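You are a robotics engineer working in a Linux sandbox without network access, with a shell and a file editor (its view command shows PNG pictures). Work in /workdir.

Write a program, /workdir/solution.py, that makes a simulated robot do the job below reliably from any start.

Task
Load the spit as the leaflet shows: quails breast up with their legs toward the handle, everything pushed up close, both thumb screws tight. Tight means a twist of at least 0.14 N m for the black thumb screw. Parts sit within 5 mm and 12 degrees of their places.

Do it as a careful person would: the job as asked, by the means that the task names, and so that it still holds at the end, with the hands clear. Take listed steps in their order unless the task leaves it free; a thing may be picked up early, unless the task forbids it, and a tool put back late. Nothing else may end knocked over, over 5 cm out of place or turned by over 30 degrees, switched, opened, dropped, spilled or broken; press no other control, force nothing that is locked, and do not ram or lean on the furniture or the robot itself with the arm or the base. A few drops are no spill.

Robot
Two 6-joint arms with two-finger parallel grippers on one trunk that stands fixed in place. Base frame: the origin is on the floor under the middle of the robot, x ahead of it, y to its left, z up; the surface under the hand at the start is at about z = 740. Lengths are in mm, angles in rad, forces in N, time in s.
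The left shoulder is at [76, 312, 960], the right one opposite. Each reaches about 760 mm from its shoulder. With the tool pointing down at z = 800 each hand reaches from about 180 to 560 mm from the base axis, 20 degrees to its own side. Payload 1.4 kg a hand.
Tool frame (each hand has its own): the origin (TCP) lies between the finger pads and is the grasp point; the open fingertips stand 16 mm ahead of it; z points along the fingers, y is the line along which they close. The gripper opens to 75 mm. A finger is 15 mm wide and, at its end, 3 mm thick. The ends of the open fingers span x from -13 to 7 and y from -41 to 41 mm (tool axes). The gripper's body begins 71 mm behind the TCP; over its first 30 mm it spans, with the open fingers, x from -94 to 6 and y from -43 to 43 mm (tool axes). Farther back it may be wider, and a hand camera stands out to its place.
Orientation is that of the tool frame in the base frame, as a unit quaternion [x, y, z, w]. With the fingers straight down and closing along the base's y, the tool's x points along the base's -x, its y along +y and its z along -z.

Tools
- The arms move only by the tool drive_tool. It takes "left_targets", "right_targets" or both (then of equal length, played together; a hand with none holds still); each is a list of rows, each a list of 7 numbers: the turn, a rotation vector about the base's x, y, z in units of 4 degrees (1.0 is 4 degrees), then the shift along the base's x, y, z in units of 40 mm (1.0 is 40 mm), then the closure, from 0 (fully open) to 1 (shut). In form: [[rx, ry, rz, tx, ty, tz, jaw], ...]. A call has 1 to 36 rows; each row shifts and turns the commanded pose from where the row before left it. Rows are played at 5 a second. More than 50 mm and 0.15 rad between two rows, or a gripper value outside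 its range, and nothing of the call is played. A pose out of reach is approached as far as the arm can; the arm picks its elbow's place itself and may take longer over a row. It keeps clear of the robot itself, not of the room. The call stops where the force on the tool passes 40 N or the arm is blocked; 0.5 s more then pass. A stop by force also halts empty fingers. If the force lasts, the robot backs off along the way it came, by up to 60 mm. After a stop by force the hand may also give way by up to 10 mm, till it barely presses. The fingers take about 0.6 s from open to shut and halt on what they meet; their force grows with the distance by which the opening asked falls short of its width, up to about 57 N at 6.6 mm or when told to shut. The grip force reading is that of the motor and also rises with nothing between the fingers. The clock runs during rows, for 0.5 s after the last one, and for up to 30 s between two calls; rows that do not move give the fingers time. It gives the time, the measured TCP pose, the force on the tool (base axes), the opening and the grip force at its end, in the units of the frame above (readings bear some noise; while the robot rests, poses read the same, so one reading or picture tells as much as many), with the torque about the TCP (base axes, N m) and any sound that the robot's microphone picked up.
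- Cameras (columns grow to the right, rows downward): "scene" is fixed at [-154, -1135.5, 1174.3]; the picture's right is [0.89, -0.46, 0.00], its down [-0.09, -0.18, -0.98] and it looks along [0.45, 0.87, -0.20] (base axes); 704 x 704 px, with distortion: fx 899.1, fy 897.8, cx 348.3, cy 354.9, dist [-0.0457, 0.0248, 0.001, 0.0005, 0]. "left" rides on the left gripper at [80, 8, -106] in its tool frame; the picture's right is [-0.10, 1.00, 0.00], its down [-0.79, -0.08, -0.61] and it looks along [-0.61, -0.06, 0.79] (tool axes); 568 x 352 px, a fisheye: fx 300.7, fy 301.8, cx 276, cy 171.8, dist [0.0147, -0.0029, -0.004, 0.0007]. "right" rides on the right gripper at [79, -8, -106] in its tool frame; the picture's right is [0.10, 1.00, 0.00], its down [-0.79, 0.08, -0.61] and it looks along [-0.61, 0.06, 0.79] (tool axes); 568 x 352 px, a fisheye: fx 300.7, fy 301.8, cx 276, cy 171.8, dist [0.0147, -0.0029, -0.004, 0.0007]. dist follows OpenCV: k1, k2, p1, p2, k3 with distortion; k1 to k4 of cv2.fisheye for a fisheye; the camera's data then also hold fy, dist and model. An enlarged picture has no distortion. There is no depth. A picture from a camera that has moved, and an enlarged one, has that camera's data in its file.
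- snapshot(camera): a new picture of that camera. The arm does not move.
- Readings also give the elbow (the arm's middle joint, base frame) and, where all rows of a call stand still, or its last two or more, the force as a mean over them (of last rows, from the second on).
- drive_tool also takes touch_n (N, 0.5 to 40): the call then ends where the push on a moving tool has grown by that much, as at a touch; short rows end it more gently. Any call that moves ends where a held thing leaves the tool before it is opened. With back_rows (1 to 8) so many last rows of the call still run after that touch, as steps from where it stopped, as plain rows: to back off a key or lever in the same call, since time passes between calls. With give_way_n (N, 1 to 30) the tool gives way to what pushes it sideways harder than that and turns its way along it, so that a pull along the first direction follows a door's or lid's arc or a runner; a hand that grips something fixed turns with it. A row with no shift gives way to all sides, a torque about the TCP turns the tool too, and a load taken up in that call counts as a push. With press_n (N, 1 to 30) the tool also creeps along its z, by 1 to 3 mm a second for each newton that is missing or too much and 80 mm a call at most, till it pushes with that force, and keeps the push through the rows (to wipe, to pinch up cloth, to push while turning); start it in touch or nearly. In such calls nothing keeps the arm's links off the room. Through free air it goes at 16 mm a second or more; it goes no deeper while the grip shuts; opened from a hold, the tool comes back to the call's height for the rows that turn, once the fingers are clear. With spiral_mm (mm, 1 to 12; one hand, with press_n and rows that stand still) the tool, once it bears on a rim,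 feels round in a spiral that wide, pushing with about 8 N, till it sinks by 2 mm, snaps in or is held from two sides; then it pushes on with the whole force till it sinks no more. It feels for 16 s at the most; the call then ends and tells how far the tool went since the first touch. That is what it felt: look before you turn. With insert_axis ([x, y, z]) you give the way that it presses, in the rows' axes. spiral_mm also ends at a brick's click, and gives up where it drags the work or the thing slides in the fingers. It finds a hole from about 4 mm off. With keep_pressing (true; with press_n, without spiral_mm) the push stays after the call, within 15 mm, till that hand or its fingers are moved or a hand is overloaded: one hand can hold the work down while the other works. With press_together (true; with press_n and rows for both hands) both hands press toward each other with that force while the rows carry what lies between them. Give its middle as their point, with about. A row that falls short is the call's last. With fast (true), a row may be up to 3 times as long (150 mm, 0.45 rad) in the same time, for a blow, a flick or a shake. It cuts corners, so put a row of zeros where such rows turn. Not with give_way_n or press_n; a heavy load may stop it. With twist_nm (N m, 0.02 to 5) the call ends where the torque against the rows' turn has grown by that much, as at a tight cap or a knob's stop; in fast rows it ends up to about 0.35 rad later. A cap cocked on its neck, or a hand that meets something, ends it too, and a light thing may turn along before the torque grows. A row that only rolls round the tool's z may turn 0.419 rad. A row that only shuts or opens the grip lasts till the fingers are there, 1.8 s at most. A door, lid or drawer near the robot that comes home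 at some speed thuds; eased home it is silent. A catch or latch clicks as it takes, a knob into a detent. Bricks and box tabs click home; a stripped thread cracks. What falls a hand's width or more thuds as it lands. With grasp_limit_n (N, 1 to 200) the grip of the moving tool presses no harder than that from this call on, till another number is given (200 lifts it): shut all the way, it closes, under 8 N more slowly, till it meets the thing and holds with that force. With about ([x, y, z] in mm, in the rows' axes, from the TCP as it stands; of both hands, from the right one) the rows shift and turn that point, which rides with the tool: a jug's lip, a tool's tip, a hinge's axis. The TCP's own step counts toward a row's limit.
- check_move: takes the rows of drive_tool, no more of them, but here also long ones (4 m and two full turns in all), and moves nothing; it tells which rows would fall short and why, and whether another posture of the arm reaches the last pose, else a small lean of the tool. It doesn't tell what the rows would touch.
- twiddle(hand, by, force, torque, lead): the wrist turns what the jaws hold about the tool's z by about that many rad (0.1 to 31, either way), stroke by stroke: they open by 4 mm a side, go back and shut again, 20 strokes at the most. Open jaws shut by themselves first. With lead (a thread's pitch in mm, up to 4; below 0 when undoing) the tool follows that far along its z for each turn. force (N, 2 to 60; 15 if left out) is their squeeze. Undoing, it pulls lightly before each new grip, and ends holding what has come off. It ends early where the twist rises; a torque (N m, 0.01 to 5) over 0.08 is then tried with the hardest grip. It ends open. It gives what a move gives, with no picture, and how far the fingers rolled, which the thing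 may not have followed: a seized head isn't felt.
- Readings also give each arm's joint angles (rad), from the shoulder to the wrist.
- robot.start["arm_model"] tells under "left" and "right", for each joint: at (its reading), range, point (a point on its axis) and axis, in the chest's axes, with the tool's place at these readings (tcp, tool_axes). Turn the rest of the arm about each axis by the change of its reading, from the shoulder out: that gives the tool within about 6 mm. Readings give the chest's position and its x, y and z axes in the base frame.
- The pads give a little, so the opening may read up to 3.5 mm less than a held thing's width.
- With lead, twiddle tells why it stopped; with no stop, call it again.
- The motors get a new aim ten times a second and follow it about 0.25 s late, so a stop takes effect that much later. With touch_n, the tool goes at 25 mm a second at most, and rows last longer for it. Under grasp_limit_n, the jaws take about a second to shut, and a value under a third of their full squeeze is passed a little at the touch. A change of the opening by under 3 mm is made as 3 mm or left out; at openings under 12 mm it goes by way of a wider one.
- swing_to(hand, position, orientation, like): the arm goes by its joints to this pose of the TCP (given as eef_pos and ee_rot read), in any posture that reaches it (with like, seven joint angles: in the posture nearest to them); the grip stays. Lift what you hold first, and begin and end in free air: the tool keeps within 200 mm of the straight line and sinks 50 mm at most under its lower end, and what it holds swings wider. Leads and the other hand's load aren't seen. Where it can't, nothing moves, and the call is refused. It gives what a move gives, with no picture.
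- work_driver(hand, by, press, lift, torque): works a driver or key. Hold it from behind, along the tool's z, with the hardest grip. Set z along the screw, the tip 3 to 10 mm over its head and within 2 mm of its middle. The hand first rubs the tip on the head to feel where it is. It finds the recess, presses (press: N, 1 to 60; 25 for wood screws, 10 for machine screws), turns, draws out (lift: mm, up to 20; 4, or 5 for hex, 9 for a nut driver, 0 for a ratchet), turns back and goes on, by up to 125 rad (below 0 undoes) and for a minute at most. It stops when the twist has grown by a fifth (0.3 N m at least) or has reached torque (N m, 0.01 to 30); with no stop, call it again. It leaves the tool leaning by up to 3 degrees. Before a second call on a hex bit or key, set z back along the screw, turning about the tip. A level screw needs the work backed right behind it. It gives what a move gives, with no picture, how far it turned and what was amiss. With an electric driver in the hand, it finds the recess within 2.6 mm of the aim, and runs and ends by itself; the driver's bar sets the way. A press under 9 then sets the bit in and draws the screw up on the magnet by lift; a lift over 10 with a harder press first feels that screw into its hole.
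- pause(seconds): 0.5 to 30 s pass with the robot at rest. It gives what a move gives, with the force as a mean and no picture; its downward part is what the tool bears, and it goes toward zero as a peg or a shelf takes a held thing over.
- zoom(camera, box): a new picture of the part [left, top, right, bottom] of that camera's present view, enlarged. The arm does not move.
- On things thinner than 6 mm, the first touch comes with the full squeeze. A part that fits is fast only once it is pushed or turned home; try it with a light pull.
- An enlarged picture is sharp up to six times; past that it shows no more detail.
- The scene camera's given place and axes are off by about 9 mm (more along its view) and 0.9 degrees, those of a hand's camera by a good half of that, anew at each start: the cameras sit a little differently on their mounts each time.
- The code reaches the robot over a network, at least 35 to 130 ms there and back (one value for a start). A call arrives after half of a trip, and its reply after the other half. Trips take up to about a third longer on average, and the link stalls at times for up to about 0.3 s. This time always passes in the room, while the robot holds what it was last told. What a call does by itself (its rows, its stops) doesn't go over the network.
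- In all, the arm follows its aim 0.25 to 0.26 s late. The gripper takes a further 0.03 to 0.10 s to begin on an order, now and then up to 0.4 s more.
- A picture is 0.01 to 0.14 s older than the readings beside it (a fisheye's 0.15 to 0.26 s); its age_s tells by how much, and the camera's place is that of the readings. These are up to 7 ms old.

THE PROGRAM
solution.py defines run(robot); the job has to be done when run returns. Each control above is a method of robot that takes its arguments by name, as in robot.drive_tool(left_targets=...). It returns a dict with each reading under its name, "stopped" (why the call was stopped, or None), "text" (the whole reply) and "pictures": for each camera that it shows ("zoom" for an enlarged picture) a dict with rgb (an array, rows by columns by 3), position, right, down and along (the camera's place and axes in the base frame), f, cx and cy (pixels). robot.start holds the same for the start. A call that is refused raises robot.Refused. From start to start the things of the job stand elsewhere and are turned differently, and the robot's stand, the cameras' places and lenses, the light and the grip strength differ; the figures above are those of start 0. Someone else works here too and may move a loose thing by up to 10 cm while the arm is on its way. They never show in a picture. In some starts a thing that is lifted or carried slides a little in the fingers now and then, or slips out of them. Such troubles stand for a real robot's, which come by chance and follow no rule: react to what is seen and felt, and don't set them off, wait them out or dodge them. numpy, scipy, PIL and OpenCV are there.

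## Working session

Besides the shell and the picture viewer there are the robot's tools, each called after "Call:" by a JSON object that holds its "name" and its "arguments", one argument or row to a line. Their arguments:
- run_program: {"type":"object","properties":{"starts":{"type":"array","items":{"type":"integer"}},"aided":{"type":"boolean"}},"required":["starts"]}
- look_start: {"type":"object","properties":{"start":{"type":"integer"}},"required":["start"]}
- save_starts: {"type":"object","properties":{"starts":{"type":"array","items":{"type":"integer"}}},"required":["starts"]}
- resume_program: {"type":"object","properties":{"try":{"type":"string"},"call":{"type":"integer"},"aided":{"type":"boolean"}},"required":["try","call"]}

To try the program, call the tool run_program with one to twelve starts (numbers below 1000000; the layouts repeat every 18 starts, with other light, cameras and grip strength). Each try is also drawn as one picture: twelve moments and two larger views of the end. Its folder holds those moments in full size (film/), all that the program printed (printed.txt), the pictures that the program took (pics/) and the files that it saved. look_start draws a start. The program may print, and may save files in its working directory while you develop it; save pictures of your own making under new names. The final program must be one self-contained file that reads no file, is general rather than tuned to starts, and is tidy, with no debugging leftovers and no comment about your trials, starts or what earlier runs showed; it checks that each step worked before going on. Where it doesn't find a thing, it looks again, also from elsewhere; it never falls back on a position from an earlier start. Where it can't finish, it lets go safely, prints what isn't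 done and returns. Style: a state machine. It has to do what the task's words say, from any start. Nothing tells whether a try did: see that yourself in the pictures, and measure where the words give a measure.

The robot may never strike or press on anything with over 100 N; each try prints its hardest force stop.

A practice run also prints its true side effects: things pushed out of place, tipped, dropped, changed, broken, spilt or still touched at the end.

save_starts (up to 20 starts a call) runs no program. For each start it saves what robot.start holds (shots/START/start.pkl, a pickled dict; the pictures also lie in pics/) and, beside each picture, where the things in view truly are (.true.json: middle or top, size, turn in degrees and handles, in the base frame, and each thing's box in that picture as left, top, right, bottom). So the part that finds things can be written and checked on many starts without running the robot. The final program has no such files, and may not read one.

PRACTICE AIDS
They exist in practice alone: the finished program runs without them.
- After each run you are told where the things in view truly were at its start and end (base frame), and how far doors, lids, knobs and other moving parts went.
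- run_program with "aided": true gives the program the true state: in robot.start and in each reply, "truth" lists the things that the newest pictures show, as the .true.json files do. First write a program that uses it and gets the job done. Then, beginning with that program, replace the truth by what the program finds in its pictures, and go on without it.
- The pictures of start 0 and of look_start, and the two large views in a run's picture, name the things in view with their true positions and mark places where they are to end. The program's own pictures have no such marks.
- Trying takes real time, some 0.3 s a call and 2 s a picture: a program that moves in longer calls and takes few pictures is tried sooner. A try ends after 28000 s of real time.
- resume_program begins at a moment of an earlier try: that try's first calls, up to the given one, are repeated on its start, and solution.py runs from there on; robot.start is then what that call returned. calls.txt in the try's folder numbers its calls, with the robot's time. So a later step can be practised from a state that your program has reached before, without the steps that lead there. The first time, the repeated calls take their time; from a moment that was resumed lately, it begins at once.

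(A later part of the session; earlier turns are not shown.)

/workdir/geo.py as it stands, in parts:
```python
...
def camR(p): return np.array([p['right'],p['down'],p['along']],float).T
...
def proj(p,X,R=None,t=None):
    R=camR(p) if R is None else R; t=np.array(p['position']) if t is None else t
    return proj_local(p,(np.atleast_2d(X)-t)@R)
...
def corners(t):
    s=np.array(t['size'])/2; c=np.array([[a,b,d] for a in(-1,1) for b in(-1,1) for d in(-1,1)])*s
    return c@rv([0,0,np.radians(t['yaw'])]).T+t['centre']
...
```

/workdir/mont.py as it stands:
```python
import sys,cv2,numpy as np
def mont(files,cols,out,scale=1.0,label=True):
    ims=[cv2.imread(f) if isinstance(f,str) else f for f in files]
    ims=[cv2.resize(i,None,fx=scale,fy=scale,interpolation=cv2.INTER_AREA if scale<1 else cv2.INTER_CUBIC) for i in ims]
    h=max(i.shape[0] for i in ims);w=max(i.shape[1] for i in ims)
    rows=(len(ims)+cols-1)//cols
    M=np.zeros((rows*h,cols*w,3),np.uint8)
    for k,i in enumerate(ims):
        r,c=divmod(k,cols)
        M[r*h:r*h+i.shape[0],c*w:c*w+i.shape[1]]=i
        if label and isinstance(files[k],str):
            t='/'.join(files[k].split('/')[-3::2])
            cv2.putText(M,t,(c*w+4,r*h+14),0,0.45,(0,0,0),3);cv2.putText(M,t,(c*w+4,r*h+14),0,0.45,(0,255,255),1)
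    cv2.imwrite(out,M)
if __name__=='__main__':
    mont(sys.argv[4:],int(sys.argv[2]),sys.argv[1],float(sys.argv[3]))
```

```bash
cd /workdir; cat runs/004*/printed.txt | cut -c1-900; ls runs/004*/pics | wc -l
```

```text
/workdir/runs/004_start7 ['.link', 'solution.py', 'printed.txt', 'pics'] True 2
[0, 0, 0, 0, 0, 0, 0] 1 real 1.34 t 1.3 [273.6, 456.2, 1010.9] [-0.009, 1.0, -0.002, 0.0] [-0.548, 0.119, 0.0, 1.576, 1.449, 1.567, -0.532] [0.1, -0.2, -0.1] None []
time: 1.3
left_eef_pos: [273.6, 456.2, 1010.9]
left_ee_rot: [-0.009, 1.0, -0.002, 0.0]
left_ft_force: [0.1, -0.2, -0.1]
left_mean force: [-0.13, 0.03, -0.19]
left_torque: [0.0, -0.02, -0.01]
left_width: 75.0
left_grip_force: 0.1
left_joint angles: [-0.548, 0.119, 0.0, 1.576, 1.449, 1.567, -0.532]
left_elbow: [104.1, 327.0, 1221.9]
right_eef_pos: [305.6, -150.9, 1018.6]
right_ee_rot: [-0.002, 1.0, 0.002, 0.02]
right_ft_force: [0.0, 0.1, -0.3]
right_mean force: [0.01, -0.06, 0.12]
right_torque: [0.02, 0.02, 0.06]
right_width: 75.0
right_grip_force: 0.1
right_joint angles: [0.483, 0.183, 0.0, 1.466, 1.456, 1.587, 0.48]
right_elbow: [120.0, -267.9, 1219.9]
left joints allow a turn about the tool's z of: [1.571, -2.793]
chest position: [0.1, 0.1, 960.0]
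chest axes: [[1.0, 0.0, 0.0], [0.0, 1.0, 0.0], [0.0, 0.0, 1.0]]
dict_keys(['stopped', 'text', 'time', 'left_eef_pos', 'left_ee_rot', 'left_ft_force', 'left_mean force', 'left_torque', 'left_width', 'left_grip_force', 'left_joint angles', 'left_elbow', 'right_eef_pos', 'right_ee_rot', 'right_ft_force', 'right_mean force', 'right_torque', 'right_width', 'right_grip_force', 'right_joint angles', 'right_elbow', "left joints allow a turn about the tool's z of", 'chest position', 'chest axes', 'truth', 'pictures'])
[0, 0, 0, 0, 0, 0, 0] 3 real 1.0 t 2.4 [273.6, 456.2, 1010.9] [-0.009, 1.0, -0.002, 0.0] [-0.548, 0.119, 0.0, 1.576, 1.449, 1.567, -0.532] [0.2, 0.1, 0.5] None []
[0, 0, 0, 0.5, 0, 0, 0] 5 real 1.5 t 4.0 [363.4, 458.2, 1010.0] [-0.002, 1.0, 0.004, 0.012] [-0.429, 0.424, 0.0, 1.185, 1.506, 1.566, -0.426] [-4.1, -1.6, -2.8] None []
[0, 0, 0, 0, 0, 0, 0] 3 real 1.0 t 5.2 [361.5, 457.2, 1010.3] [-0.003, 1.0, 0.002, 0.01] [-0.429, 0.424, 0.0, 1.185, 1.515, 1.566, -0.422] [-4.4, -2.0, -3.4] None []
[0, 0, 0, 0, 0, 0, 0] 3 real 1.63 t 6.4 [361.5, 457.2, 1010.3] [-0.003, 1.0, 0.002, 0.01] [-0.429, 0.424, 0.0, 1.185, 1.515, 1.566, -0.422] [-4.8, -1.7, -1.9] None []
[0, 0, 0, -0.05, 0, 0, 0] 1 real 0.75 t 7.1 [361.6, 457.4, 1010.4] [-0.003, 1.0, 0.002, 0.01] [-0.429, 0.422, 0.0, 1.185, 1.515, 1.566, -0.422] [-3.1, -0.9, -1.0] None []
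[0, 0, 0, -0.05, 0, 0, 0] 1 real 0.91 t 7.9 [361.5, 457.7, 1010.5] [-0.003, 1.0, 0.002, 0.01] [-0.431, 0.422, 0.0, 1.185, 1.513, 1.566, -0.422] [-0.7, -0.2, -1.5] None []
[0, 0, 0, -0.05, 0, 0, 0] 1 real 0.94 t 8.7 [361.6, 458.0, 1010.6] [-0.004, 1.0, 0.002, 0.011] [-0.431, 0.422, 0.0, 1.185, 1.513, 1.566, -0.424] [0.7, 0.4, -0.8] None []
[0, 0, 0, -0.05, 0, 0, 0] 1 real 0.99 t 9.4 [361.1, 458.4, 1010.3] [-0.005, 1.0, 0.002, 0.01] [-0.435, 0.422, 0.0, 1.187, 1.513, 1.566, -0.424] [2.6, 1.1, 3.2] None []
[0, 0, 0, -0.05, 0, 0, 0] 1 real 0.96 t 10.2 [358.6, 457.6, 1007.6] [-0.005, 1.0, -0.001, 0.004] [-0.435, 0.422, 0.0, 1.199, 1.513, 1.566, -0.424] [4.4, 0.7, 1.9] None []
[0, 0, 0, -0.05, 0, 0, 0] 1 real 0.98 t 11.0 [356.0, 456.6, 1004.7] [-0.005, 1.0, -0.003, -0.003] [-0.435, 0.421, 0.0, 1.215, 1.513, 1.566, -0.424] [4.6, 2.0, 1.6] None []
[0, 0, 0, 0, 0.05, 0, 0] 1 real 1.08 t 11.7 [355.8, 456.7, 1004.7] [-0.005, 1.0, -0.003, -0.003] [-0.436, 0.421, 0.0, 1.215, 1.513, 1.566, -0.424] [3.0, 1.0, 0.7] None []
[0, 0, 0, 0, 0.05, 0, 0] 1 real 0.87 t 12.5 [354.8, 458.7, 1004.9] [-0.009, 1.0, -0.004, -0.003] [-0.442, 0.421, 0.0, 1.215, 1.513, 1.567, -0.424] [1.2, 0.9, 0.0] None []
[0, 0, 0, 0, 0.05, 0, 0] 1 real 1.01 t 13.2 [354.0, 459.9, 1004.6] [-0.01, 1.0, -0.003, -0.003] [-0.447, 0.422, 0.0, 1.215, 1.513, 1.567, -0.426] [0.7, -0.2, -0.4] None []
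[0, 0, 0, 0, 0.05, 0, 0] 1 real 1.2 t 14.0 [353.1, 461.7, 1004.8] [-0.013, 1.0, -0.004, -0.003] [-0.452, 0.422, 0.0, 1.215, 1.513, 1.567, -0.426] [0.7, -0.9, -1.0] None []
[0, 0, 0, 0, 0.05, 0, 0] 1 real 1.11 t 14.8 [352.5, 462.9, 1004.7] [-0.013, 1.0, -0.004, -0.003] [-0.456, 0.422, 0.0, 1.215, 1.513, 1.567, -0.429] [-0.2, -0.1, -0.8] None []
[0, 0, 0, 0, 0.05, 0, 0] 1 real 1.01 t 15.6 [351.5, 464.8, 1004.4] [-0.013, 1.0, -0.004, -0.003] [-0.461, 0.422, 0.0, 1.215, 1.515, 1.567, -0.435] [-1.5, -0.4, -2.3] None []
[0, 0, 0, 0, -0.05, 0, 0] 1 real 0.91 t 16.3 [351.6, 464.6, 1004.4] [-0.013, 1.0, -0.004, -0.003] [-0.461, 0.422, 0.0, 1.215, 1.515, 1.567, -0.435] [-1.5, -0.4, -1.3] None []
[0, 0, 0, 0, -0.05, 0, 0] 1 real 1.41 t 17.1 [352.0, 464.0, 1004.7] [-0.012, 1.0, -0.003, -0.003] [-0.459, 0.422, 0.0, 1.215, 1.513, 1.567, -0.435] [0.7, -0.5, -0.8] None []
[0, 0, 0, 0, -0.05, 0, 0] 1 real 1.21 t 18.1 [352.5, 463.3, 1004.8] [-0.011, 1.0, -0.004, -0.003] [-0.456, 0.421, 0.0, 1.215, 1.513, 1.567, -0.435] [0.8, 0.1, -0.7] None []
[0, 0, 0, 0, -0.05, 0, 0] 1 real 0.94 t 18.8 [352.8, 462.9, 1004.9] [-0.011, 1.0, -0.004, -0.003] [-0.454, 0.421, 0.0, 1.215, 1.513, 1.567, -0.433] [1.8, 1.7, 0.8] None []
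[0, 0, 0, 0, -0.05, 0, 0] 1 real 0.93 t 19.6 [353.4, 461.4, 1004.9] [-0.009, 1.0, -0.004, -0.002] [-0.45, 0.421, 0.0, 1.215, 1.513, 1.566, -0.433] [3.3, 2.4, 1.0] None []
[0, 0, 0, 0, -0.05, 0, 0] 1 real 0.91 t 20.4 [354.4, 460.3, 1004.9] [-0.007, 1.0, -0.003, -0.002] [-0.445, 0.421, 0.0, 1.215, 1.513, 1.566, -0.433] [4.5, 2.5, 1.8] None []
[0, 0, 0, 0, 0, -0.5, 0] 4 real 1.65 t 21.8 [343.8, 454.9, 927.4] [-0.006, 1.0, -0.013, -0.022] [-0.445, 0.41, 0.0, 1.548, 1.236, 1.566, -0.433] [3.0, 3.0, 0.4] None []
[0, 0, 0, 0, 0, 0.05, 0] 1 real 1.47 t 22.5 [347.3, 456.7, 926.5] [-0.006, 1.0, -0.009, -0.014] [-0.445, 0.41, 0.0, 1.548, 1.218, 1.566, -0.433] [2.0, 2.5, 0.0] None []
[0, 0, 0, 0, 0, 0.05, 0] 1 real 0.88 t 23.3 [347.1, 456.7, 926.6] [-0.006, 1.0, -0.009, -0.015] [-0.445, 0.41, 0.0, 1.548, 1.218, 1.566, -0.433] [2.2, 2.1, 0.8] None []
[0, 0, 0, 0, 0, 0.05, 0] 1 real 0.94 t 24.1 [346.9, 456.5, 926.7] [-0.006, 1.0, -0.01, -0.015] [-0.445, 0.41, 0.0, 1.546, 1.22, 1.566, -0.433] [0.8, 1.3, -0.9] None []
[0, 0, 0, 0, 0, 0.05, 0] 1 real 0.72 t 24.8 [346.7, 456.4, 926.7] [-0.006, 1.0, -0.01, -0.016] [-0.445, 0.41, 0.0, 1.546, 1.222, 1.566, -0.433] [0.3, -0.1, -2.0] None []
[0, 0, 0, 0, 0, 0.05, 0] 1 real 0.77 t 25.6 [346.5, 456.3, 926.8] [-0.006, 1.0, -0.01, -0.016] [-0.445, 0.41, 0.0, 1.546, 1.223, 1.566, -0.433] [-0.3, 0.2, -2.1] None []
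[0, 0, 0, 0, 0, 0.05, 0] 1 real 0.96 t 26.4 [346.4, 456.2, 926.9] [-0.006, 1.0, -0.01, -0.016] [-0.445, 0.41, 0.0, 1.546, 1.223, 1.566, -0.433] [-0.5, 0.6, -1.0] None []
[0, 0, 0, 0, 0, 0.05, 0] 1 real 0.97 t 27.1 [348.0, 457.1, 928.7] [-0.006, 1.0, -0.009, -0.013] [-0.445, 0.408, 0.0, 1.539, 1.223, 1.566, -0.433] [-0.6, -0.4, -1.8] None []
[0, 0, 0, 0, 0, 0.05, 0] 1 real 1.29 t 27.9 [348.5, 457.3, 930.8] [-0.006, 1.0, -0.009, -0.013] [-0.445, 0.408, 0.0, 1.531, 1.232, 1.566, -0.433] [-0.8, 0.8, -2.3] None []
left hand would fall short: row 1 (row 1: joint 4 at its end (1 is at the shoulder); short by 292.0 mm and 0.0 rad; no clear posture reaches the last pose from here)
taken dict_keys(['stopped', 'text', 'taken', 'truth', 'pictures']) 1.2567667961120605
3.63 times; it has an f, cx and cy of its own dict_keys(['stopped', 'text', '3.63 times; it has an f, cx and cy of its own', 'truth', 'pictures']) (568, 568, 3) 1.4475436210632324
0.51 times; it has an f, cx and cy of its own dict_keys(['stopped', 'text', '0.51 times; it has an f, cx and cy of its own', 'truth', 'pictures']) (568, 568, 3) 1.3494970798492432
1.78 times; it has an f, cx and cy of its own {'position': array([ 271.8,  465.1, 1038.5]), 'right': array([ 0.0837,  0.9964, -0.0193]), 'down': array([ 0.8037, -0.0561,  0.5924]), 'along': array([ 0.5891, -0.0651, -0.8054]), 'f': 536.0, 'cx': 834.3, 'cy': 622.4, 'age_s': 0.206, 'rgb': (568, 568, 3)} 1.0200824737548828 [{'name': 'brass spit bearing', 'centre': [317.0, 133.0, 755.0], 'size': [24.0, 30.0, 30.0], 'yaw': 93.0, 'tilt': 0, 'foot_top_z': [740.0, 770.0]}, {'name': 'end fork', 'centre': [437.0, 362.0, 756.0], 'size': [57.0, 28.0, 32.0], 'yaw': -148.0, 'tilt': 0, 'foot_top_z': [740.0, 772.0]}, {'name': 'raw quail', 'centre': [431.0, -86.0, 771.0], 'size': [94.0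, 58.0, 54.0], 'yaw': -98.0, 'tilt': 0, 'foot_top_z': [744.0, 798.0]}, {'name': 'double fork', 'centre': [468.0, 145.0, 751.0], 'size': [84.0, 28.0, 22.0], 'yaw': 27.0, 'tilt': 0, 'foot_top_z': [740.0, 762.0]}, {'name': 'raw
time: 29.3
left_eef_pos: [348.1, 457.1, 930.9]
left_ee_rot: [-0.006, 1.0, -0.009, -0.013]
left_ft_force: [-0.8, -0.6, -1.9]
left_mean force: [-0.57, 0.29, -2.19]
left_torque: [0.0, -0.04, -0.05]
left_width: 75.0
left_grip_force: 0.0
left_joint angles: [-0.445, 0.408, 0.0, 1.531, 1.234, 1.566, -0.433]
left_elbow: [173.0, 354.0, 1202.1]
right_eef_pos: [305.6, -151.0, 1018.6]
right_ee_rot: [-0.002, 1.0, 0.002, 0.02]
right_ft_force: [0.9, -0.2, 0.0]
right_mean force: [-0.06, -0.25, 0.07]
right_torque: [0.0, 0.0, -0.02]
right_width: 75.0
right_grip_force: 0.1
right_joint angles: [0.483, 0.183, 0.0, 1.466, 1.456, 1.587, 0.48]
right_elbow: [120.0, -267.9, 1219.9]
chest position: [0.1, 0.1, 960.0]
chest axes: [[1.0, 0.0, 0.0], [0.0, 1.0, 0.0], [0.0, 0.0, 1.0]] 1.04752779006958
14
```

```bash
cd /workdir; cat > t3.py <<'E'
from geo import *
np.set_printoptions(precision=1,suppress=True,linewidth=200)
for s in (7,1):
    d=pickle.load(open(f'shots/{s}/start.pkl','rb'))
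    for c in ['scene']:
        p=d['pictures'][c]; th=json.load(open(f'shots/{s}/pics/000_{c}.true.json'))['things']
        for t in th:
            if 'box' not in t: continue
            C=corners(t); u=proj(p,C); b=np.r_[u.min(0),u.max(0)]
            lo,hi=C.min(0),C.max(0); A=np.array([[x,y,z] for x in(lo[0],hi[0]) for y in(lo[1],hi[1]) for z in(lo[2],hi[2])]); u=proj(p,A); a=np.r_[u.min(0),u.max(0)]
            B=np.array(t['box'])
            print(t['name'][:12].ljust(12),t['yaw'],'size',B[2:]-B[:2],'obb',b[2:]-b[:2],'aabb',a[2:]-a[:2],'c',(B[2:]+B[:2])/2-proj(p,t['centre'])[0])
E
python3 t3.py
```

```text
brass spit b 93.0 size [28 28] obb [29.2 31.1] aabb [30.  31.4] c [10.   6.4]
end fork     -148.0 size [33 22] obb [36.  30.3] aabb [48.4 33. ] c [9.7 4.2]
raw quail    -98.0 size [57 61] obb [75.7 81.9] aabb [95.6 87.2] c [7.  5.6]
double fork  27.0 size [48 21] obb [51.8 35.6] aabb [73.9 38.8] c [8.3 5.8]
raw quail    -107.0 size [60 76] obb [78.6 97.1] aabb [125.4 111.6] c [6.9 6.4]
double fork  45.0 size [33 19] obb [37.1 32. ] aabb [67.  36.1] c [8.2 6.4]
raw quail    -99.0 size [80 94] obb [108.6 124. ] aabb [136.6 134.6] c [6.1 6.3]
end fork     104.0 size [35 25] obb [38.  33.9] aabb [41. 37.] c [11.5 10.6]
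wooden spit  -108.0 size [63 65] obb [66.4 68.4] aabb [108.9  75. ] c [10.3  4.8]
black thumb  -170.0 size [16 14] obb [19.4 25.5] aabb [20.7 26.1] c [12.1  9. ]
black thumb  104.0 size [23 15] obb [21.  27.8] aabb [23.3 28.8] c [7.6 8.1]
thumb screw  -90.0 size [48 33] obb [48.5 33.3] aabb [48.5 33.3] c [10.3  7.5]
steel quail  -102.0 size [233 222] obb [241.9 232.1] aabb [379.4 257.5] c [32.3 29.4]
brass spit b 164.0 size [14 18] obb [14.2 19.8] aabb [22.6 21.3] c [-9.3 -6.8]
end fork     84.0 size [20 21] obb [22.7 26.8] aabb [29.3 27.5] c [-8.8 -3.5]
raw quail    -89.0 size [58 56] obb [79.2 75.4] aabb [80.  75.9] c [-14.3  -6.5]
double fork  -38.0 size [53 17] obb [54.2 19.4] aabb [65.1 31.2] c [-10.5  -6.3]
raw quail    -98.0 size [62 68] obb [84.8 90.7] aabb [106.5  96.4] c [-16.3  -6.4]
double fork  143.0 size [61 21] obb [62.  22.8] aabb [74.5 38.5] c [-11.   -6.5]
raw quail    -90.0 size [87 82] obb [113.2 113.9] aabb [113.2 113.9] c [-16.7  -6.7]
end fork     145.0 size [33 20] obb [35.3 21.1] aabb [43.6 27.7] c [-9.3 -5.3]
wooden spit  131.0 size [92 36] obb [93.1 41.8] aabb [115.9  66.6] c [-11.9  -4.6]
black thumb  -157.0 size [29 17] obb [24.9 31.6] aabb [28.3 33.5] c [-12.2  -6.1]
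black thumb  -138.0 size [21 29] obb [28.6 38. ] aabb [36.4 42.7] c [-12.7 -10.4]
steel quail  -93.0 size [261 178] obb [275.4 195.4] aabb [309.  200.8] c [10.5 16.2]
thumb screw  -98.0 size [44 34] obb [44.3 34.2] aabb [63.3 36.5] c [-9.5 -6.5]
```

```bash
cd /workdir; cat > kin.py <<'E'
import numpy as np
from scipy.spatial.transform import Rotation as Rot
def rv(v): return Rot.from_rotvec(v).as_matrix()
def logr(R): return Rot.from_matrix(R).as_rotvec()
def pose(R,p):
    T=np.eye(4);T[:3,:3]=R;T[:3,3]=p;return T
LO=np.array([-2.583,-1.536,0.035,-1.536,0.035,-2.059]);HI=np.array([3.019,2.059,3.054,1.536,3.107,2.059])
UP,FORE,BEND,WR,TOOL=264.,252.24,0.2402,74.1,np.array([44.,0,166.3])
EZ=np.array([0,0,1.])
def chain(q,s):
    "s=+1 left, -1 right"
    az=-s*q[0]; r=np.array([np.cos(az),np.sin(az),0]); n=np.array([-r[1],r[0],0])
    d=lambda a: r*np.sin(a)+EZ*np.cos(a)
    b=np.array([60,300.*s,960]); p1=b+20*r; p2=p1+UP*d(q[1]); p3=p2+FORE*d(q[1]+q[2]-BEND)
    ph=q[1]+q[2]+q[3]; p4=p3+WR*d(ph); a5=d(ph-np.pi/2)
    R=np.c_[-a5,n,d(ph)]
    R=rv(a5*s*(q[4]-np.pi/2))@R
    R=R@rv(EZ*-s*q[5])
    T=pose(R,p4+R@TOOL)
    return T,np.array([b,p1,p2,p3,p4,p4]),np.array([-s*EZ,n,n,n,s*a5,-s*R[:,2]])
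def fk(q,s): return chain(q,s)[0]
def jac(q,s):
    T,P,A=chain(q,s); return np.r_[np.cross(A,T[:3,3]-P).T,A.T]
def ik(T,s):
    R=T[:3,:3]; p4=T[:3,3]-R@TOOL-np.array([60,300.*s,960]); az=np.arctan2(p4[1],p4[0])
    r=np.array([np.cos(az),np.sin(az),0]); n=np.array([-r[1],r[0],0]); z=R[:,2]
    ph=np.arctan2(z@r,z[2])%(2*np.pi); q5=np.pi/2+s*np.arcsin(np.clip(z@n,-1,1))
    a5=r*np.sin(ph-np.pi/2)+EZ*np.cos(ph-np.pi/2)
    q6=-s*np.arctan2(a5@R[:,1],-a5@R[:,0])
    u=p4@r-20-WR*np.sin(ph); v=p4[2]-WR*np.cos(ph); c=(u*u+v*v-UP**2-FORE**2)/(2*UP*FORE)
    if abs(c)>1: return None
    e=np.arccos(c); q2=np.arctan2(u,v)-np.arctan2(FORE*np.sin(e),UP+FORE*c)
    return np.array([-s*az,q2,e+BEND,ph-q2-e-BEND,q5,q6])
def margin(q): return -9 if q is None else min((q-LO).min(),(HI-q).min())
def readq(r,h): return np.delete(np.array(r[h+'_joint angles']),2)
def readT(r,h): return pose(Rot.from_quat(r[h+'_ee_rot']).as_matrix(),r[h+'_eef_pos'])
E
cat > t4.py <<'E'
from kin import *
import pickle
np.set_printoptions(precision=3,suppress=True,linewidth=200)
for st in range(0,18,3):
    d=pickle.load(open(f'shots/{st}/start.pkl','rb'))
    for h,s in(('left',1),('right',-1)):
        m=d['arm_model'][h]; q=np.delete(m['at'],2); T=fk(q,s)
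        print(T[:3,3]-[0,0,960]-m['tcp'],logr(T[:3,:3]@np.array(m['tool_axes'])),ik(T,s)-q, np.abs(chain(q,s)[2]-np.delete(m['axis'],2,0)).max().round(4), fk(readq(d,h),s)[:3,3]-d[h+'_eef_pos'])
E
python3 t4.py
```

```text
[ 0.023 -0.02  -0.04 ] [-0. -0. -0.] [ 0.  0. -0. -0.  0.  0.] 0.0001 [-0.043 -0.03   0.226]
[-0.001  0.029 -0.065] [ 0. -0. -0.] [-0. -0.  0. -0.  0. -0.] 0.0001 [0.076 0.136 0.279]
[-0.017  0.023 -0.03 ] [ 0. -0.  0.] [ 0. -0.  0. -0.  0.  0.] 0.0002 [-0.282  0.367 -0.269]
[ 0.033 -0.04  -0.06 ] [ 0. -0. -0.] [-0.  0. -0. -0.  0. -0.] 0.0001 [-0.011 -0.175 -0.104]
[ 0.034 -0.01  -0.084] [-0. -0. -0.] [ 0. -0.  0. -0.  0.  0.] 0.0001 [-0.347  0.088 -0.117]
[-0.042 -0.001 -0.088] [0. 0. 0.] [-0. -0. -0.  0.  0.  0.] 0.0001 [0.004 0.063 0.002]
[ 0.016 -0.038 -0.047] [ 0. -0. -0.] [-0. -0.  0. -0.  0. -0.] 0.0 [-0.138 -0.098  0.089]
[-0.004 -0.04  -0.089] [ 0.  0. -0.] [ 0. -0.  0.  0.  0.  0.] 0.0001 [ 0.008 -0.404 -0.066]
[-0.033  0.033 -0.126] [-0. -0.  0.] [ 0. -0.  0. -0.  0.  0.] 0.0001 [-0.371  0.063  0.018]
[ 0.007 -0.017 -0.11 ] [-0. -0. -0.] [ 0.  0. -0.  0.  0.  0.] 0.0002 [-0.035  0.116  0.1  ]
[-0.031  0.029 -0.046] [ 0. -0.  0.] [ 0.  0. -0.  0.  0.  0.] 0.0001 [-0.014  0.178 -0.429]
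[ 0.025 -0.018 -0.064] [-0. -0. -0.] [0. 0. 0. 0. 0. 0.] 0.0001 [ 0.138 -0.187  0.213]
```

```bash
cd /workdir; cat > solution.py <<'E'
import sys; sys.path.insert(0,'/workdir')
import numpy as np, time, pickle, os
from kin import *
S={'left':1,'right':-1}
def rows_between(qa,qb,s,n):
    Ts=[fk(qa+(qb-qa)*k/n,s) for k in range(n+1)]
    return [list(np.r_[logr(b[:3,:3]@a[:3,:3].T)/np.radians(4),(b[:3,3]-a[:3,3])/40,0.]) for a,b in zip(Ts,Ts[1:])]
def run(robot):
    t0=time.time(); print('begin',t0)
    rng=np.random.default_rng(int(abs(robot.start['left_eef_pos'][0])*10))
    log=[]
    qc={h:np.delete(robot.start['arm_model'][h]['at'],2) for h in S}
    def go(qt,n=None):
        if n is None:
            n=1
            while True:
                rows={h:np.array(rows_between(qc[h],qt[h],S[h],n)) for h in S}
                if max(max(np.linalg.norm(v[:,:3],axis=1).max()/1.9,np.linalg.norm(v[:,3:6],axis=1).max()/.9) for v in rows.values())<1: break
                n+=1
        rows={h:rows_between(qc[h],qt[h],S[h],n)+[[0]*7]*2 for h in S}
        r=robot.drive_tool(left_targets=rows['left'],right_targets=rows['right'])
        qc.update(qt)
        log.append(dict(qc=dict(qc),r={k:v for k,v in r.items() if k not in('text','truth')}))
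        if r['stopped']: print(r['stopped'])
    for i in range(22):
        qt={}
        for h,s in S.items():
            while True:
                p=np.array([rng.uniform(330,520),s*rng.uniform(170,400)+ (0 if s>0 else 0),rng.uniform(930,1020)])
                R=rv([rng.uniform(-.5,.5),rng.uniform(-.8,.1),0])@rv([0,0,rng.uniform(-1.6,1.6)])@np.diag([-1,1,-1.])
                q=ik(pose(R,p),s)
                if margin(q)>.1 and q[2]>.6 and np.abs(q-qc[h]).max()<2.2: break
            qt[h]=q
        go(qt)
        for h in S:
            r=robot.snapshot(camera=h); log[-1][h]=dict(pic=r['pictures'][h],truth=r['truth'])
        if i%3==0:
            for k in range(3): go({h:qc[h]+rng.normal(0,.02,6) for h in S},1)
    pickle.dump(dict(log=log,start=dict(robot.start)),open('log.pkl','wb'))
    print('end',time.time(),time.time()-t0)
E
```

```text
(no output)
```

Call:
{"name": "run_program", "arguments": {
  "starts": [7,3,13,25],
  "aided": true
}}

```text
start 7: the program ran to its end; ended at 106 s after 90 calls; force stops 0; side effects: none; picture: runs/005_start7/film.png
truly, at the start (base frame, mm): brass spit bearing middle [317.0, 133.0, 755.0], turned 93.0 degrees; end fork middle [437.0, 362.0, 756.0], turned -148.0 degrees; raw quail middle [431.0, -86.0, 771.0], turned -98.0 degrees; double fork middle [468.0, 145.0, 751.0], turned 27.0 degrees; raw quail middle [403.0, -209.0, 771.0], turned -107.0 degrees; double fork middle [480.0, 255.0, 751.0], turned 45.0 degrees; raw quail middle [377.0, -332.0, 771.0], turned -99.0 degrees; end fork middle [381.0, 249.0, 756.0], turned 104.0 degrees; wooden spit handle middle [598.0, -269.0, 753.0], turned -108.0 degrees; black thumb screw middle [432.0, 607.0, 753.0], turned -170.0 degrees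; black thumb screw middle [464.0, 458.0, 753.0], turned 104.0 degrees; thumb screw holder middle [340.0, 415.0, 749.0], turned -90.0 degrees; steel quail tray middle [404.0, -208.0, 747.0], turned -102.0 degrees
truly, at the end (base frame, mm): brass spit bearing middle [317.0, 133.0, 755.0], turned 93.0 degrees; end fork middle [437.0, 362.0, 756.0], turned -148.0 degrees; raw quail middle [431.0, -86.0, 771.0], turned -98.0 degrees; double fork middle [468.0, 145.0, 751.0], turned 27.0 degrees; raw quail middle [403.0, -209.0, 771.0], turned -107.0 degrees; double fork middle [480.0, 255.0, 751.0], turned 45.0 degrees; raw quail middle [377.0, -332.0, 771.0], turned -99.0 degrees; end fork middle [381.0, 249.0, 756.0], turned 104.0 degrees; wooden spit handle middle [598.0, -269.0, 753.0], turned -108.0 degrees; black thumb screw middle [432.0, 607.0, 753.0], turned -170.0 degrees; black thumb screw middle [464.0, 458.0, 753.0], turned 104.0 degrees; steel quail tray middle [404.0, -208.0, 747.0], turned -102.0 degrees; leaflet middle [759.0, 68.0, 873.0], turned -76.0 degrees; thumb screw holder middle [340.0, 415.0, 749.0], turned -90.0 degrees
begin 1798936390.9951527
end 1798936528.7765005 137.7813482284546

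start 3: the program ran to its end; ended at 109 s after 90 calls; force stops 0; side effects: none; picture: runs/005_start3/film.png
truly, at the start (base frame, mm): brass spit bearing middle [445.0, 154.0, 755.0], turned 109.0 degrees; end fork middle [468.0, 7.0, 756.0], turned -106.0 degrees; raw quail middle [370.0, -136.0, 771.0], turned -90.0 degrees; double fork middle [380.0, 59.0, 751.0], turned 134.0 degrees; raw quail middle [361.0, -262.0, 771.0], turned -99.0 degrees; double fork middle [638.0, 38.0, 751.0], turned -69.0 degrees; raw quail middle [353.0, -387.0, 771.0], turned -91.0 degrees; end fork middle [576.0, 204.0, 756.0], turned 67.0 degrees; wooden spit handle middle [637.0, -360.0, 753.0], turned 170.0 degrees; black thumb screw middle [617.0, 354.0, 753.0], turned -176.0 degrees; black thumb screw middle [499.0, 168.0, 753.0], turned 163.0 degrees; thumb screw holder middle [340.0, 315.0, 749.0], turned -90.0 degrees; steel quail tray middle [361.0, -261.0, 747.0], turned -94.0 degrees
truly, at the end (base frame, mm): brass spit bearing middle [445.0, 154.0, 755.0], turned 109.0 degrees; end fork middle [468.0, 7.0, 756.0], turned -106.0 degrees; raw quail middle [370.0, -136.0, 771.0], turned -90.0 degrees; double fork middle [380.0, 59.0, 751.0], turned 134.0 degrees; raw quail middle [361.0, -262.0, 771.0], turned -99.0 degrees; double fork middle [638.0, 38.0, 751.0], turned -69.0 degrees; raw quail middle [353.0, -387.0, 771.0], turned -91.0 degrees; end fork middle [576.0, 204.0, 756.0], turned 67.0 degrees; wooden spit handle middle [637.0, -360.0, 753.0], turned 170.0 degrees; black thumb screw middle [617.0, 354.0, 753.0], turned -176.0 degrees; black thumb screw middle [499.0, 168.0, 753.0], turned 163.0 degrees; steel quail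 tray middle [361.0, -261.0, 747.0], turned -94.0 degrees; thumb screw holder middle [340.0, 315.0, 749.0], turned -90.0 degrees; leaflet middle [803.0, -85.0, 873.0], turned -94.0 degrees
begin 1798936390.3920734
end 1798936532.7094786 142.31740546226501

start 13: the program ran to its end; ended at 106 s after 90 calls; force stops 0; side effects: none; picture: runs/005_start13/film.png
truly, at the start (base frame, mm): brass spit bearing middle [421.0, 322.0, 755.0], turned 66.0 degrees; end fork middle [570.0, 466.0, 756.0], turned 5.0 degrees; raw quail middle [449.0, 18.0, 771.0], turned -85.0 degrees; double fork middle [471.0, 243.0, 751.0], turned -90.0 degrees; raw quail middle [450.0, -108.0, 771.0], turned -94.0 degrees; double fork middle [625.0, 145.0, 751.0], turned 59.0 degrees; raw quail middle [452.0, -234.0, 771.0], turned -86.0 degrees; end fork middle [417.0, 509.0, 756.0], turned -174.0 degrees; wooden spit handle middle [429.0, -375.0, 753.0], turned -20.0 degrees; black thumb screw middle [322.0, 503.0, 753.0], turned -58.0 degrees; black thumb screw middle [383.0, 213.0, 753.0], turned 180.0 degrees; thumb screw holder middle [390.0, 415.0, 749.0], turned -90.0 degrees; steel quail tray middle [450.0, -107.0, 747.0], turned -89.0 degrees
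truly, at the end (base frame, mm): brass spit bearing middle [421.0, 322.0, 755.0], turned 66.0 degrees; end fork middle [570.0, 466.0, 756.0], turned 5.0 degrees; raw quail middle [449.0, 18.0, 771.0], turned -85.0 degrees; double fork middle [471.0, 243.0, 751.0], turned -90.0 degrees; raw quail middle [450.0, -108.0, 771.0], turned -94.0 degrees; double fork middle [625.0, 145.0, 751.0], turned 59.0 degrees; raw quail middle [452.0, -234.0, 771.0], turned -86.0 degrees; end fork middle [417.0, 509.0, 756.0], turned -174.0 degrees; wooden spit handle middle [429.0, -375.0, 753.0], turned -20.0 degrees; black thumb screw middle [322.0, 503.0, 753.0], turned -58.0 degrees; black thumb screw middle [383.0, 213.0, 753.0], turned 180.0 degrees; thumb screw holder middle [390.0, 415.0, 749.0], turned -90.0 degrees; steel quail tray middle [450.0, -107.0, 747.0], turned -89.0 degrees; leaflet middle [879.0, 206.0, 873.0], turned -89.0 degrees
begin 1798936389.9043589
end 1798936540.0224187 150.11806058883667

start 25: the program ran to its end; ended at 108 s after 90 calls; force stops 0; side effects: none; picture: runs/005_start25/film.png
truly, at the start (base frame, mm): brass spit bearing middle [317.0, 133.0, 755.0], turned 93.0 degrees; end fork middle [437.0, 362.0, 756.0], turned -148.0 degrees; raw quail middle [431.0, -86.0, 771.0], turned -98.0 degrees; double fork middle [468.0, 145.0, 751.0], turned 27.0 degrees; raw quail middle [403.0, -209.0, 771.0], turned -107.0 degrees; double fork middle [480.0, 255.0, 751.0], turned 45.0 degrees; raw quail middle [377.0, -332.0, 771.0], turned -99.0 degrees; end fork middle [381.0, 249.0, 756.0], turned 104.0 degrees; wooden spit handle middle [598.0, -269.0, 753.0], turned -108.0 degrees; black thumb screw middle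 [432.0, 607.0, 753.0], turned -170.0 degrees; black thumb screw middle [464.0, 458.0, 753.0], turned 104.0 degrees; thumb screw holder middle [340.0, 415.0, 749.0], turned -90.0 degrees; steel quail tray middle [404.0, -208.0, 747.0], turned -102.0 degrees
truly, at the end (base frame, mm): brass spit bearing middle [317.0, 133.0, 755.0], turned 93.0 degrees; end fork middle [437.0, 362.0, 756.0], turned -148.0 degrees; raw quail middle [431.0, -86.0, 771.0], turned -98.0 degrees; double fork middle [468.0, 145.0, 751.0], turned 27.0 degrees; raw quail middle [403.0, -209.0, 771.0], turned -107.0 degrees; double fork middle [480.0, 255.0, 751.0], turned 45.0 degrees; raw quail middle [377.0, -332.0, 771.0], turned -99.0 degrees; end fork middle [381.0, 249.0, 756.0], turned 104.0 degrees; wooden spit handle middle [598.0, -269.0, 753.0], turned -108.0 degrees; black thumb screw middle [432.0, 607.0, 753.0], turned -170.0 degrees; black thumb screw middle [464.0, 458.0, 753.0], turned 104.0 degrees; steel quail tray middle [404.0, -208.0, 747.0], turned -102.0 degrees; thumb screw holder middle [340.0, 415.0, 749.0], turned -90.0 degrees; leaflet middle [759.0, 68.0, 873.0], turned -76.0 degrees
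begin 1798936388.3886747
end 1798936535.2336695 146.84499549865723
```

```bash
cd /workdir; cat runs/00[5-8]*/printed.txt | cut -c1-300; ls runs
```

```text
begin 1798936389.9043589
end 1798936540.0224187 150.11806058883667
begin 1798936388.3886747
end 1798936535.2336695 146.84499549865723
begin 1798936390.3920734
end 1798936532.7094786 142.31740546226501
begin 1798936390.9951527
end 1798936528.7765005 137.7813482284546
002_start1
003_start7
004_start7
005_start13
005_start25
005_start3
005_start7
```

```bash
cd /workdir; cat > t5.py <<'E'
from kin import *
import pickle,glob
np.set_printoptions(precision=3,suppress=True,linewidth=200)
for f in sorted(glob.glob('runs/005*/log.pkl')):
    L=pickle.load(open(f,'rb'))['log']
    for h,s in(('left',1),('right',-1)):
        Q=np.array([readq(l['r'],h) for l in L]); Tc=[fk(l['qc'][h],s) for l in L]
        tau=[]
        for l,q in zip(L,Q):
            J=jac(q,s); J[:3]/=1000
            tau.append(J.T@np.r_[l['r'][h+'_mean force'],l['r'][h+'_torque']])
        tau=np.array(tau)
        T0=fk(np.delete(pickle.load(open(f,'rb'))['start']['arm_model'][h]['at'],2),s)
        from scipy.optimize import least_squares
        def err(x):
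            D=T0[:3,:3].T@rv(x[:3])@T0[:3,:3]
            return np.array([ik(pose(T[:3,:3]@D,T[:3,3]+x[3:6]),s) for T in Tc])-Q
        r=least_squares(lambda x:(err(x)+tau*x[6:12]).ravel(),np.r_[np.zeros(6),np.ones(6)*.02],x_scale=[.01]*3+[3]*3+[.01]*6,loss='soft_l1',f_scale=.003)
        E=err(r.x)
        print(f[5:17],h,'off',r.x[:6],'K',1/r.x[6:]);print('    |e|',np.percentile(np.abs(E),75,axis=0),'mean',E.mean(0),'res',r.fun.reshape(-1,6).std(0))
print(np.c_[E[:24]*1000,np.diff(Q,axis=0,prepend=Q[:1])[:24]*1000].round(0))
E
python3 t5.py
```

```text
005_start13/ left off [-0.004  0.005 -0.001  0.508 -0.753 -0.996] K [ 98.435 -24.334  60.845 -46.177   8.482  14.475]
    |e| [0.007 0.023 0.022 0.025 0.022 0.015] mean [ 0.     0.003 -0.002 -0.003  0.001 -0.002] res [0.005 0.014 0.006 0.022 0.015 0.011]
005_start13/ right off [ 0.001  0.004  0.001 -1.376  1.515 -0.851] K [ 55.006 -35.187  63.778 -42.745 -19.577  20.591]
    |e| [0.011 0.024 0.022 0.026 0.022 0.015] mean [ 0.003  0.002 -0.005  0.002 -0.005  0.001] res [0.007 0.021 0.007 0.019 0.017 0.013]
005_start25/ left off [ 0.001  0.005 -0.003  0.509  0.454 -1.692] K [246.689 -25.115  65.876 -43.984  13.122   9.499]
    |e| [0.007 0.025 0.021 0.026 0.018 0.018] mean [-0.001  0.004 -0.002 -0.002  0.003 -0.002] res [0.005 0.024 0.008 0.022 0.015 0.012]
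005_start25/ right off [ 0.001 -0.001  0.002  1.107  0.627  0.05 ] K [  68.976  -28.251   69.678  -70.055 -157.199   22.552]
    |e| [0.011 0.026 0.021 0.024 0.017 0.014] mean [ 0.003 -0.003 -0.004 -0.006  0.004 -0.001] res [0.007 0.019 0.009 0.018 0.013 0.011]
005_start3/l left off [ 0.    -0.002 -0.001  0.112 -0.829  1.494] K [ 72.959 -38.2    63.706 -52.015  16.168  12.107]
    |e| [0.009 0.024 0.022 0.021 0.019 0.014] mean [-0.    -0.002 -0.006 -0.001 -0.003  0.001] res [0.006 0.018 0.008 0.016 0.017 0.012]
005_start3/l right off [-0.002 -0.    -0.    -0.336  0.17  -0.087] K [160.234 -40.481  66.868 -65.326  13.866  22.519]
    |e| [0.007 0.024 0.019 0.02  0.019 0.015] mean [ 0.    -0.002 -0.003  0.     0.003  0.002] res [0.005 0.02  0.007 0.014 0.016 0.012]
005_start7/l left off [-0.002  0.002  0.006  1.526 -0.77  -3.758] K [ 165.214  -29.066   62.747 -210.48    11.121   13.344]
    |e| [0.008 0.03  0.023 0.017 0.018 0.02 ] mean [ 0.001  0.009 -0.006 -0.004  0.002  0.003] res [0.005 0.022 0.006 0.019 0.015 0.013]
005_start7/l right off [ 0.001  0.004  0.002  0.159 -0.125 -1.481] K [ 71.501 -18.23   64.04  -50.304  26.72   17.477]
    |e| [0.01  0.024 0.019 0.02  0.019 0.012] mean [ 0.001  0.003 -0.004 -0.001 -0.    -0.001] res [0.007 0.02  0.006 0.017 0.015 0.01 ]
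[[  -10.   -25.    18.   -23.   -20.   -17.     0.     0.     0.     0.     0.     0.]
 [   12.   -24.    20.   -16.   -13.    -5.    26.   -32.    19.    -1.   -19.     0.]
 [   10.   -20.    16.   -22.     4.     8.     0.   -28.    13.    -6.     1.     1.]
 [    3.   -22.    17.   -19.     7.    10.    -2.   -19.     8.     0.     2.     4.]
 [  -14.   -22.    18.    -6.     9.    12.  -143.   -94.   119.     2.   543.  1384.]
 [   -8.    25.   -20.    20.   -21.     9.    -4.   429.  -550.   103.  -522.   401.]
 [    1.   -15.    20.    12.    11.     8.   203.  -499.   391.   491.   552.   929.]
 [    6.    -4.    -4.     8.    16.     1.     3.     0.     0.     5.    24.     7.]
 [    3.   -19.    -2.     9.    13.     4.    13.     0.     0.    21.    45.     8.]
 [    4.    -2.    -5.    -7.    18.     3.    -2.     2.     0.     0.     0.     0.]
 [    8.    20.   -17.   -27.   -14.   -19.    85.   195.   -21.  -300.     0.  -893.]
 [   -1.    32.   -31.   -16.   -23.   -19.  -689.   231.  -122.  -526.  -806.  -217.]
 [    7.   -16.   -28.    25.    17.    -8.   873.  -159.  -164.   777.   855.  -239.]
 [    7.    -1.    -3.   -19.    -3.    -1.    24.     0.     2.    -2.     0.     2.]
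 [   -2.    28.     7.   -17.    10.    15.    -2.     7.     0.    -2.     2.    14.]
 [   -6.    19.    -8.   -15.    10.     8.    -3.     0.     0.     0.     2.     7.]
 [  -10.   -22.    17.   -26.   -25.     8.  -768.  -173.   349.  -759.  -395.   475.]
 [   10.    22.   -16.    15.    17.   -14.   398.   349.  -515.   871.   204. -1246.]
 [  -11.   -16.    15.   -22.   -25.     8.  -361.  -321.   332.  -382.  -799.   635.]
 [    2.    -2.    -9.     0.    -5.    -0.     3.     2.     0.     0.    -2.     0.]
 [   11.    14.   -10.    18.    12.    -9.    23.     0.     0.     3.     4.    -4.]
 [    9.    17.   -14.    15.   -10.   -13.    21.    21.     0.    27.    -2.   -33.]
 [   12.    24.   -19.    16.   -10.   -18.    97.   198.  -109.   169.    -3.  -394.]
 [    0.    23.   -21.    18.    10.     8.     0.    25.  -174.   237.   420.   918.]]
```

```bash
cd /workdir; cat > boxcam.py <<'E'
from geo import *
a=np.linspace(0,2*np.pi,24,endpoint=False)
def box(x0,x1,y,z0,z1): return np.array([[x,b,z] for x in(x0,x1) for b in(-y,y) for z in(z0,z1)],float)
def model(name,P):
    if 'bearing' in name: return np.r_[np.c_[a*0+12,15*np.cos(a),15*np.sin(a)],np.c_[a*0-12,15*np.cos(a),15*np.sin(a)]]
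    if 'end fork' in name: return np.r_[box(-28.5,-28.5+P[0],14,-16,6),np.c_[-28.5+P[0]/2+P[1]*np.cos(a),P[1]*np.sin(a),a*0+16],[[28.5,P[2],-5],[28.5,-P[2],-5]]]*[P[5],1,1]
    if 'double' in name: return np.r_[box(-P[3],P[3],14,-11,11),box(-42,42,P[2],0,0)]
    if 'holder' in name: return box(-55,55,25,-9,9)
    if 'handle' in name:
        b=np.arange(8)*np.pi/4+np.pi/8; r=13.5/np.cos(np.pi/8)
        return np.r_[np.c_[b*0+50-P[4],r*np.cos(b),r*np.sin(b)],np.c_[b*0-50,r*np.cos(b),r*np.sin(b)],np.c_[b*0+50,10*np.cos(b),10*np.sin(b)]]
P0=np.array([22,6,9.5,7,3,1.])
def boxres(p,things,R,t,P=P0):
    H,W=p['rgb'].shape[:2];o=[]
    for k in things:
        if 'box' not in k or k['tilt']>3: continue
        M=model(k['name'],P)
        if M is None: continue
        u=proj(p,M@rv([0,0,np.radians(k['yaw'])]).T+k['centre'],R,t);b=np.r_[u.min(0),u.max(0)];B=np.array(k['box'],float)
        if B[0]>1 and B[1]>1 and B[2]<W-2 and B[3]<H-2: o.append(b-B+.0)
    return np.array(o).ravel()
def true_cam(p,things,P=P0):
    R0=camR(p);t0=np.array(p['position'],float)
    n=len(boxres(p,things,R0,t0,P))//4
    if n<4: return None
    r=least_squares(lambda x:np.r_[boxres(p,things,rv(x[:3])@R0,t0+x[3:],P),x[3:]/100],np.zeros(6),loss='soft_l1',x_scale=[.01]*3+[5]*3)
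    return rv(r.x[:3])@R0,t0+r.x[3:],r.x,np.std(r.fun[:-3]),n
if __name__=='__main__':
    np.set_printoptions(precision=1,suppress=True,linewidth=200)
    L=[l for l in pickle.load(open('runs/005_start7/log.pkl','rb'))['log'] if 'left' in l]
    for sg in(1,-1):
        P=P0.copy();P[5]=sg
        cams=[(l,true_cam(l['left']['pic'],l['left']['truth'],P)) for l in L]; cams=[c for c in cams if c[1]]
        print(sg,np.mean([c[1][3] for c in cams]))
        r=least_squares(lambda x:np.concatenate([boxres(l['left']['pic'],l['left']['truth'],c[0],c[1],np.r_[x,sg]) for l,c in cams]),P[:5],loss='soft_l1'); print(r.x,r.fun.std())
    for l in L:
        c=true_cam(l['left']['pic'],l['left']['truth'])
        if c: 
            Rt=Rot.from_quat(l['r']['left_ee_rot']).as_matrix()
            print(np.array(l['r']['left_joint angles']),'rot',np.degrees(c[2][:3]),'pos',c[2][3:],'tool rot',np.degrees(c[2][:3])@Rt,c[2][3:]@Rt,round(c[3],2),c[4])
E
python3 boxcam.py
```

```text
1 nan
numpy/_core/fromnumeric.py:3860: RuntimeWarning: Mean of empty slice.
  return _methods._mean(a, axis=axis, dtype=dtype,
numpy/_core/_methods.py:144: RuntimeWarning: invalid value encountered in scalar divide
  ret = ret.dtype.type(ret / rcount)
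Traceback (most recent call last):
  File "/workdir/boxcam.py", line 35, in <module>
    r=least_squares(lambda x:np.concatenate([boxres(l['left']['pic'],l['left']['truth'],c[0],c[1],np.r_[x,sg]) for l,c in cams]),P[:5],loss='soft_l1'); print(r.x,r.fun.std())
  File "/workdir/boxcam.py", line 35, in <lambda>
    r=least_squares(lambda x:np.concatenate([boxres(l['left']['pic'],l['left']['truth'],c[0],c[1],np.r_[x,sg]) for l,c in cams]),P[:5],loss='soft_l1'); print(r.x,r.fun.std())
                             ~~~~~~~~~~~~~~^^^^^^^^^^^^^^^^^^^^^^^^^^^^^^^^^^^^^^^^^^^^^^^^^^^^^^^^^^^^^^^^^^^^^^^^^^^^^^^^^^^^^
ValueError: need at least one array to concatenate
```

```bash
cd /workdir; ls runs/005_start7/pics | head -20; python3 mont.py v/m1.png 3 1 $(ls runs/005_start7/pics/*left.png | sed -n 2,13p)
```

```text
000_left.json
000_left.png
000_right.json
000_right.png
000_scene.json
000_scene.png
002_left.json
002_left.png
003_right.json
003_right.png
009_left.json
009_left.png
010_right.json
010_right.png
013_left.json
013_left.png
014_right.json
014_right.png
016_left.json
016_left.png
```

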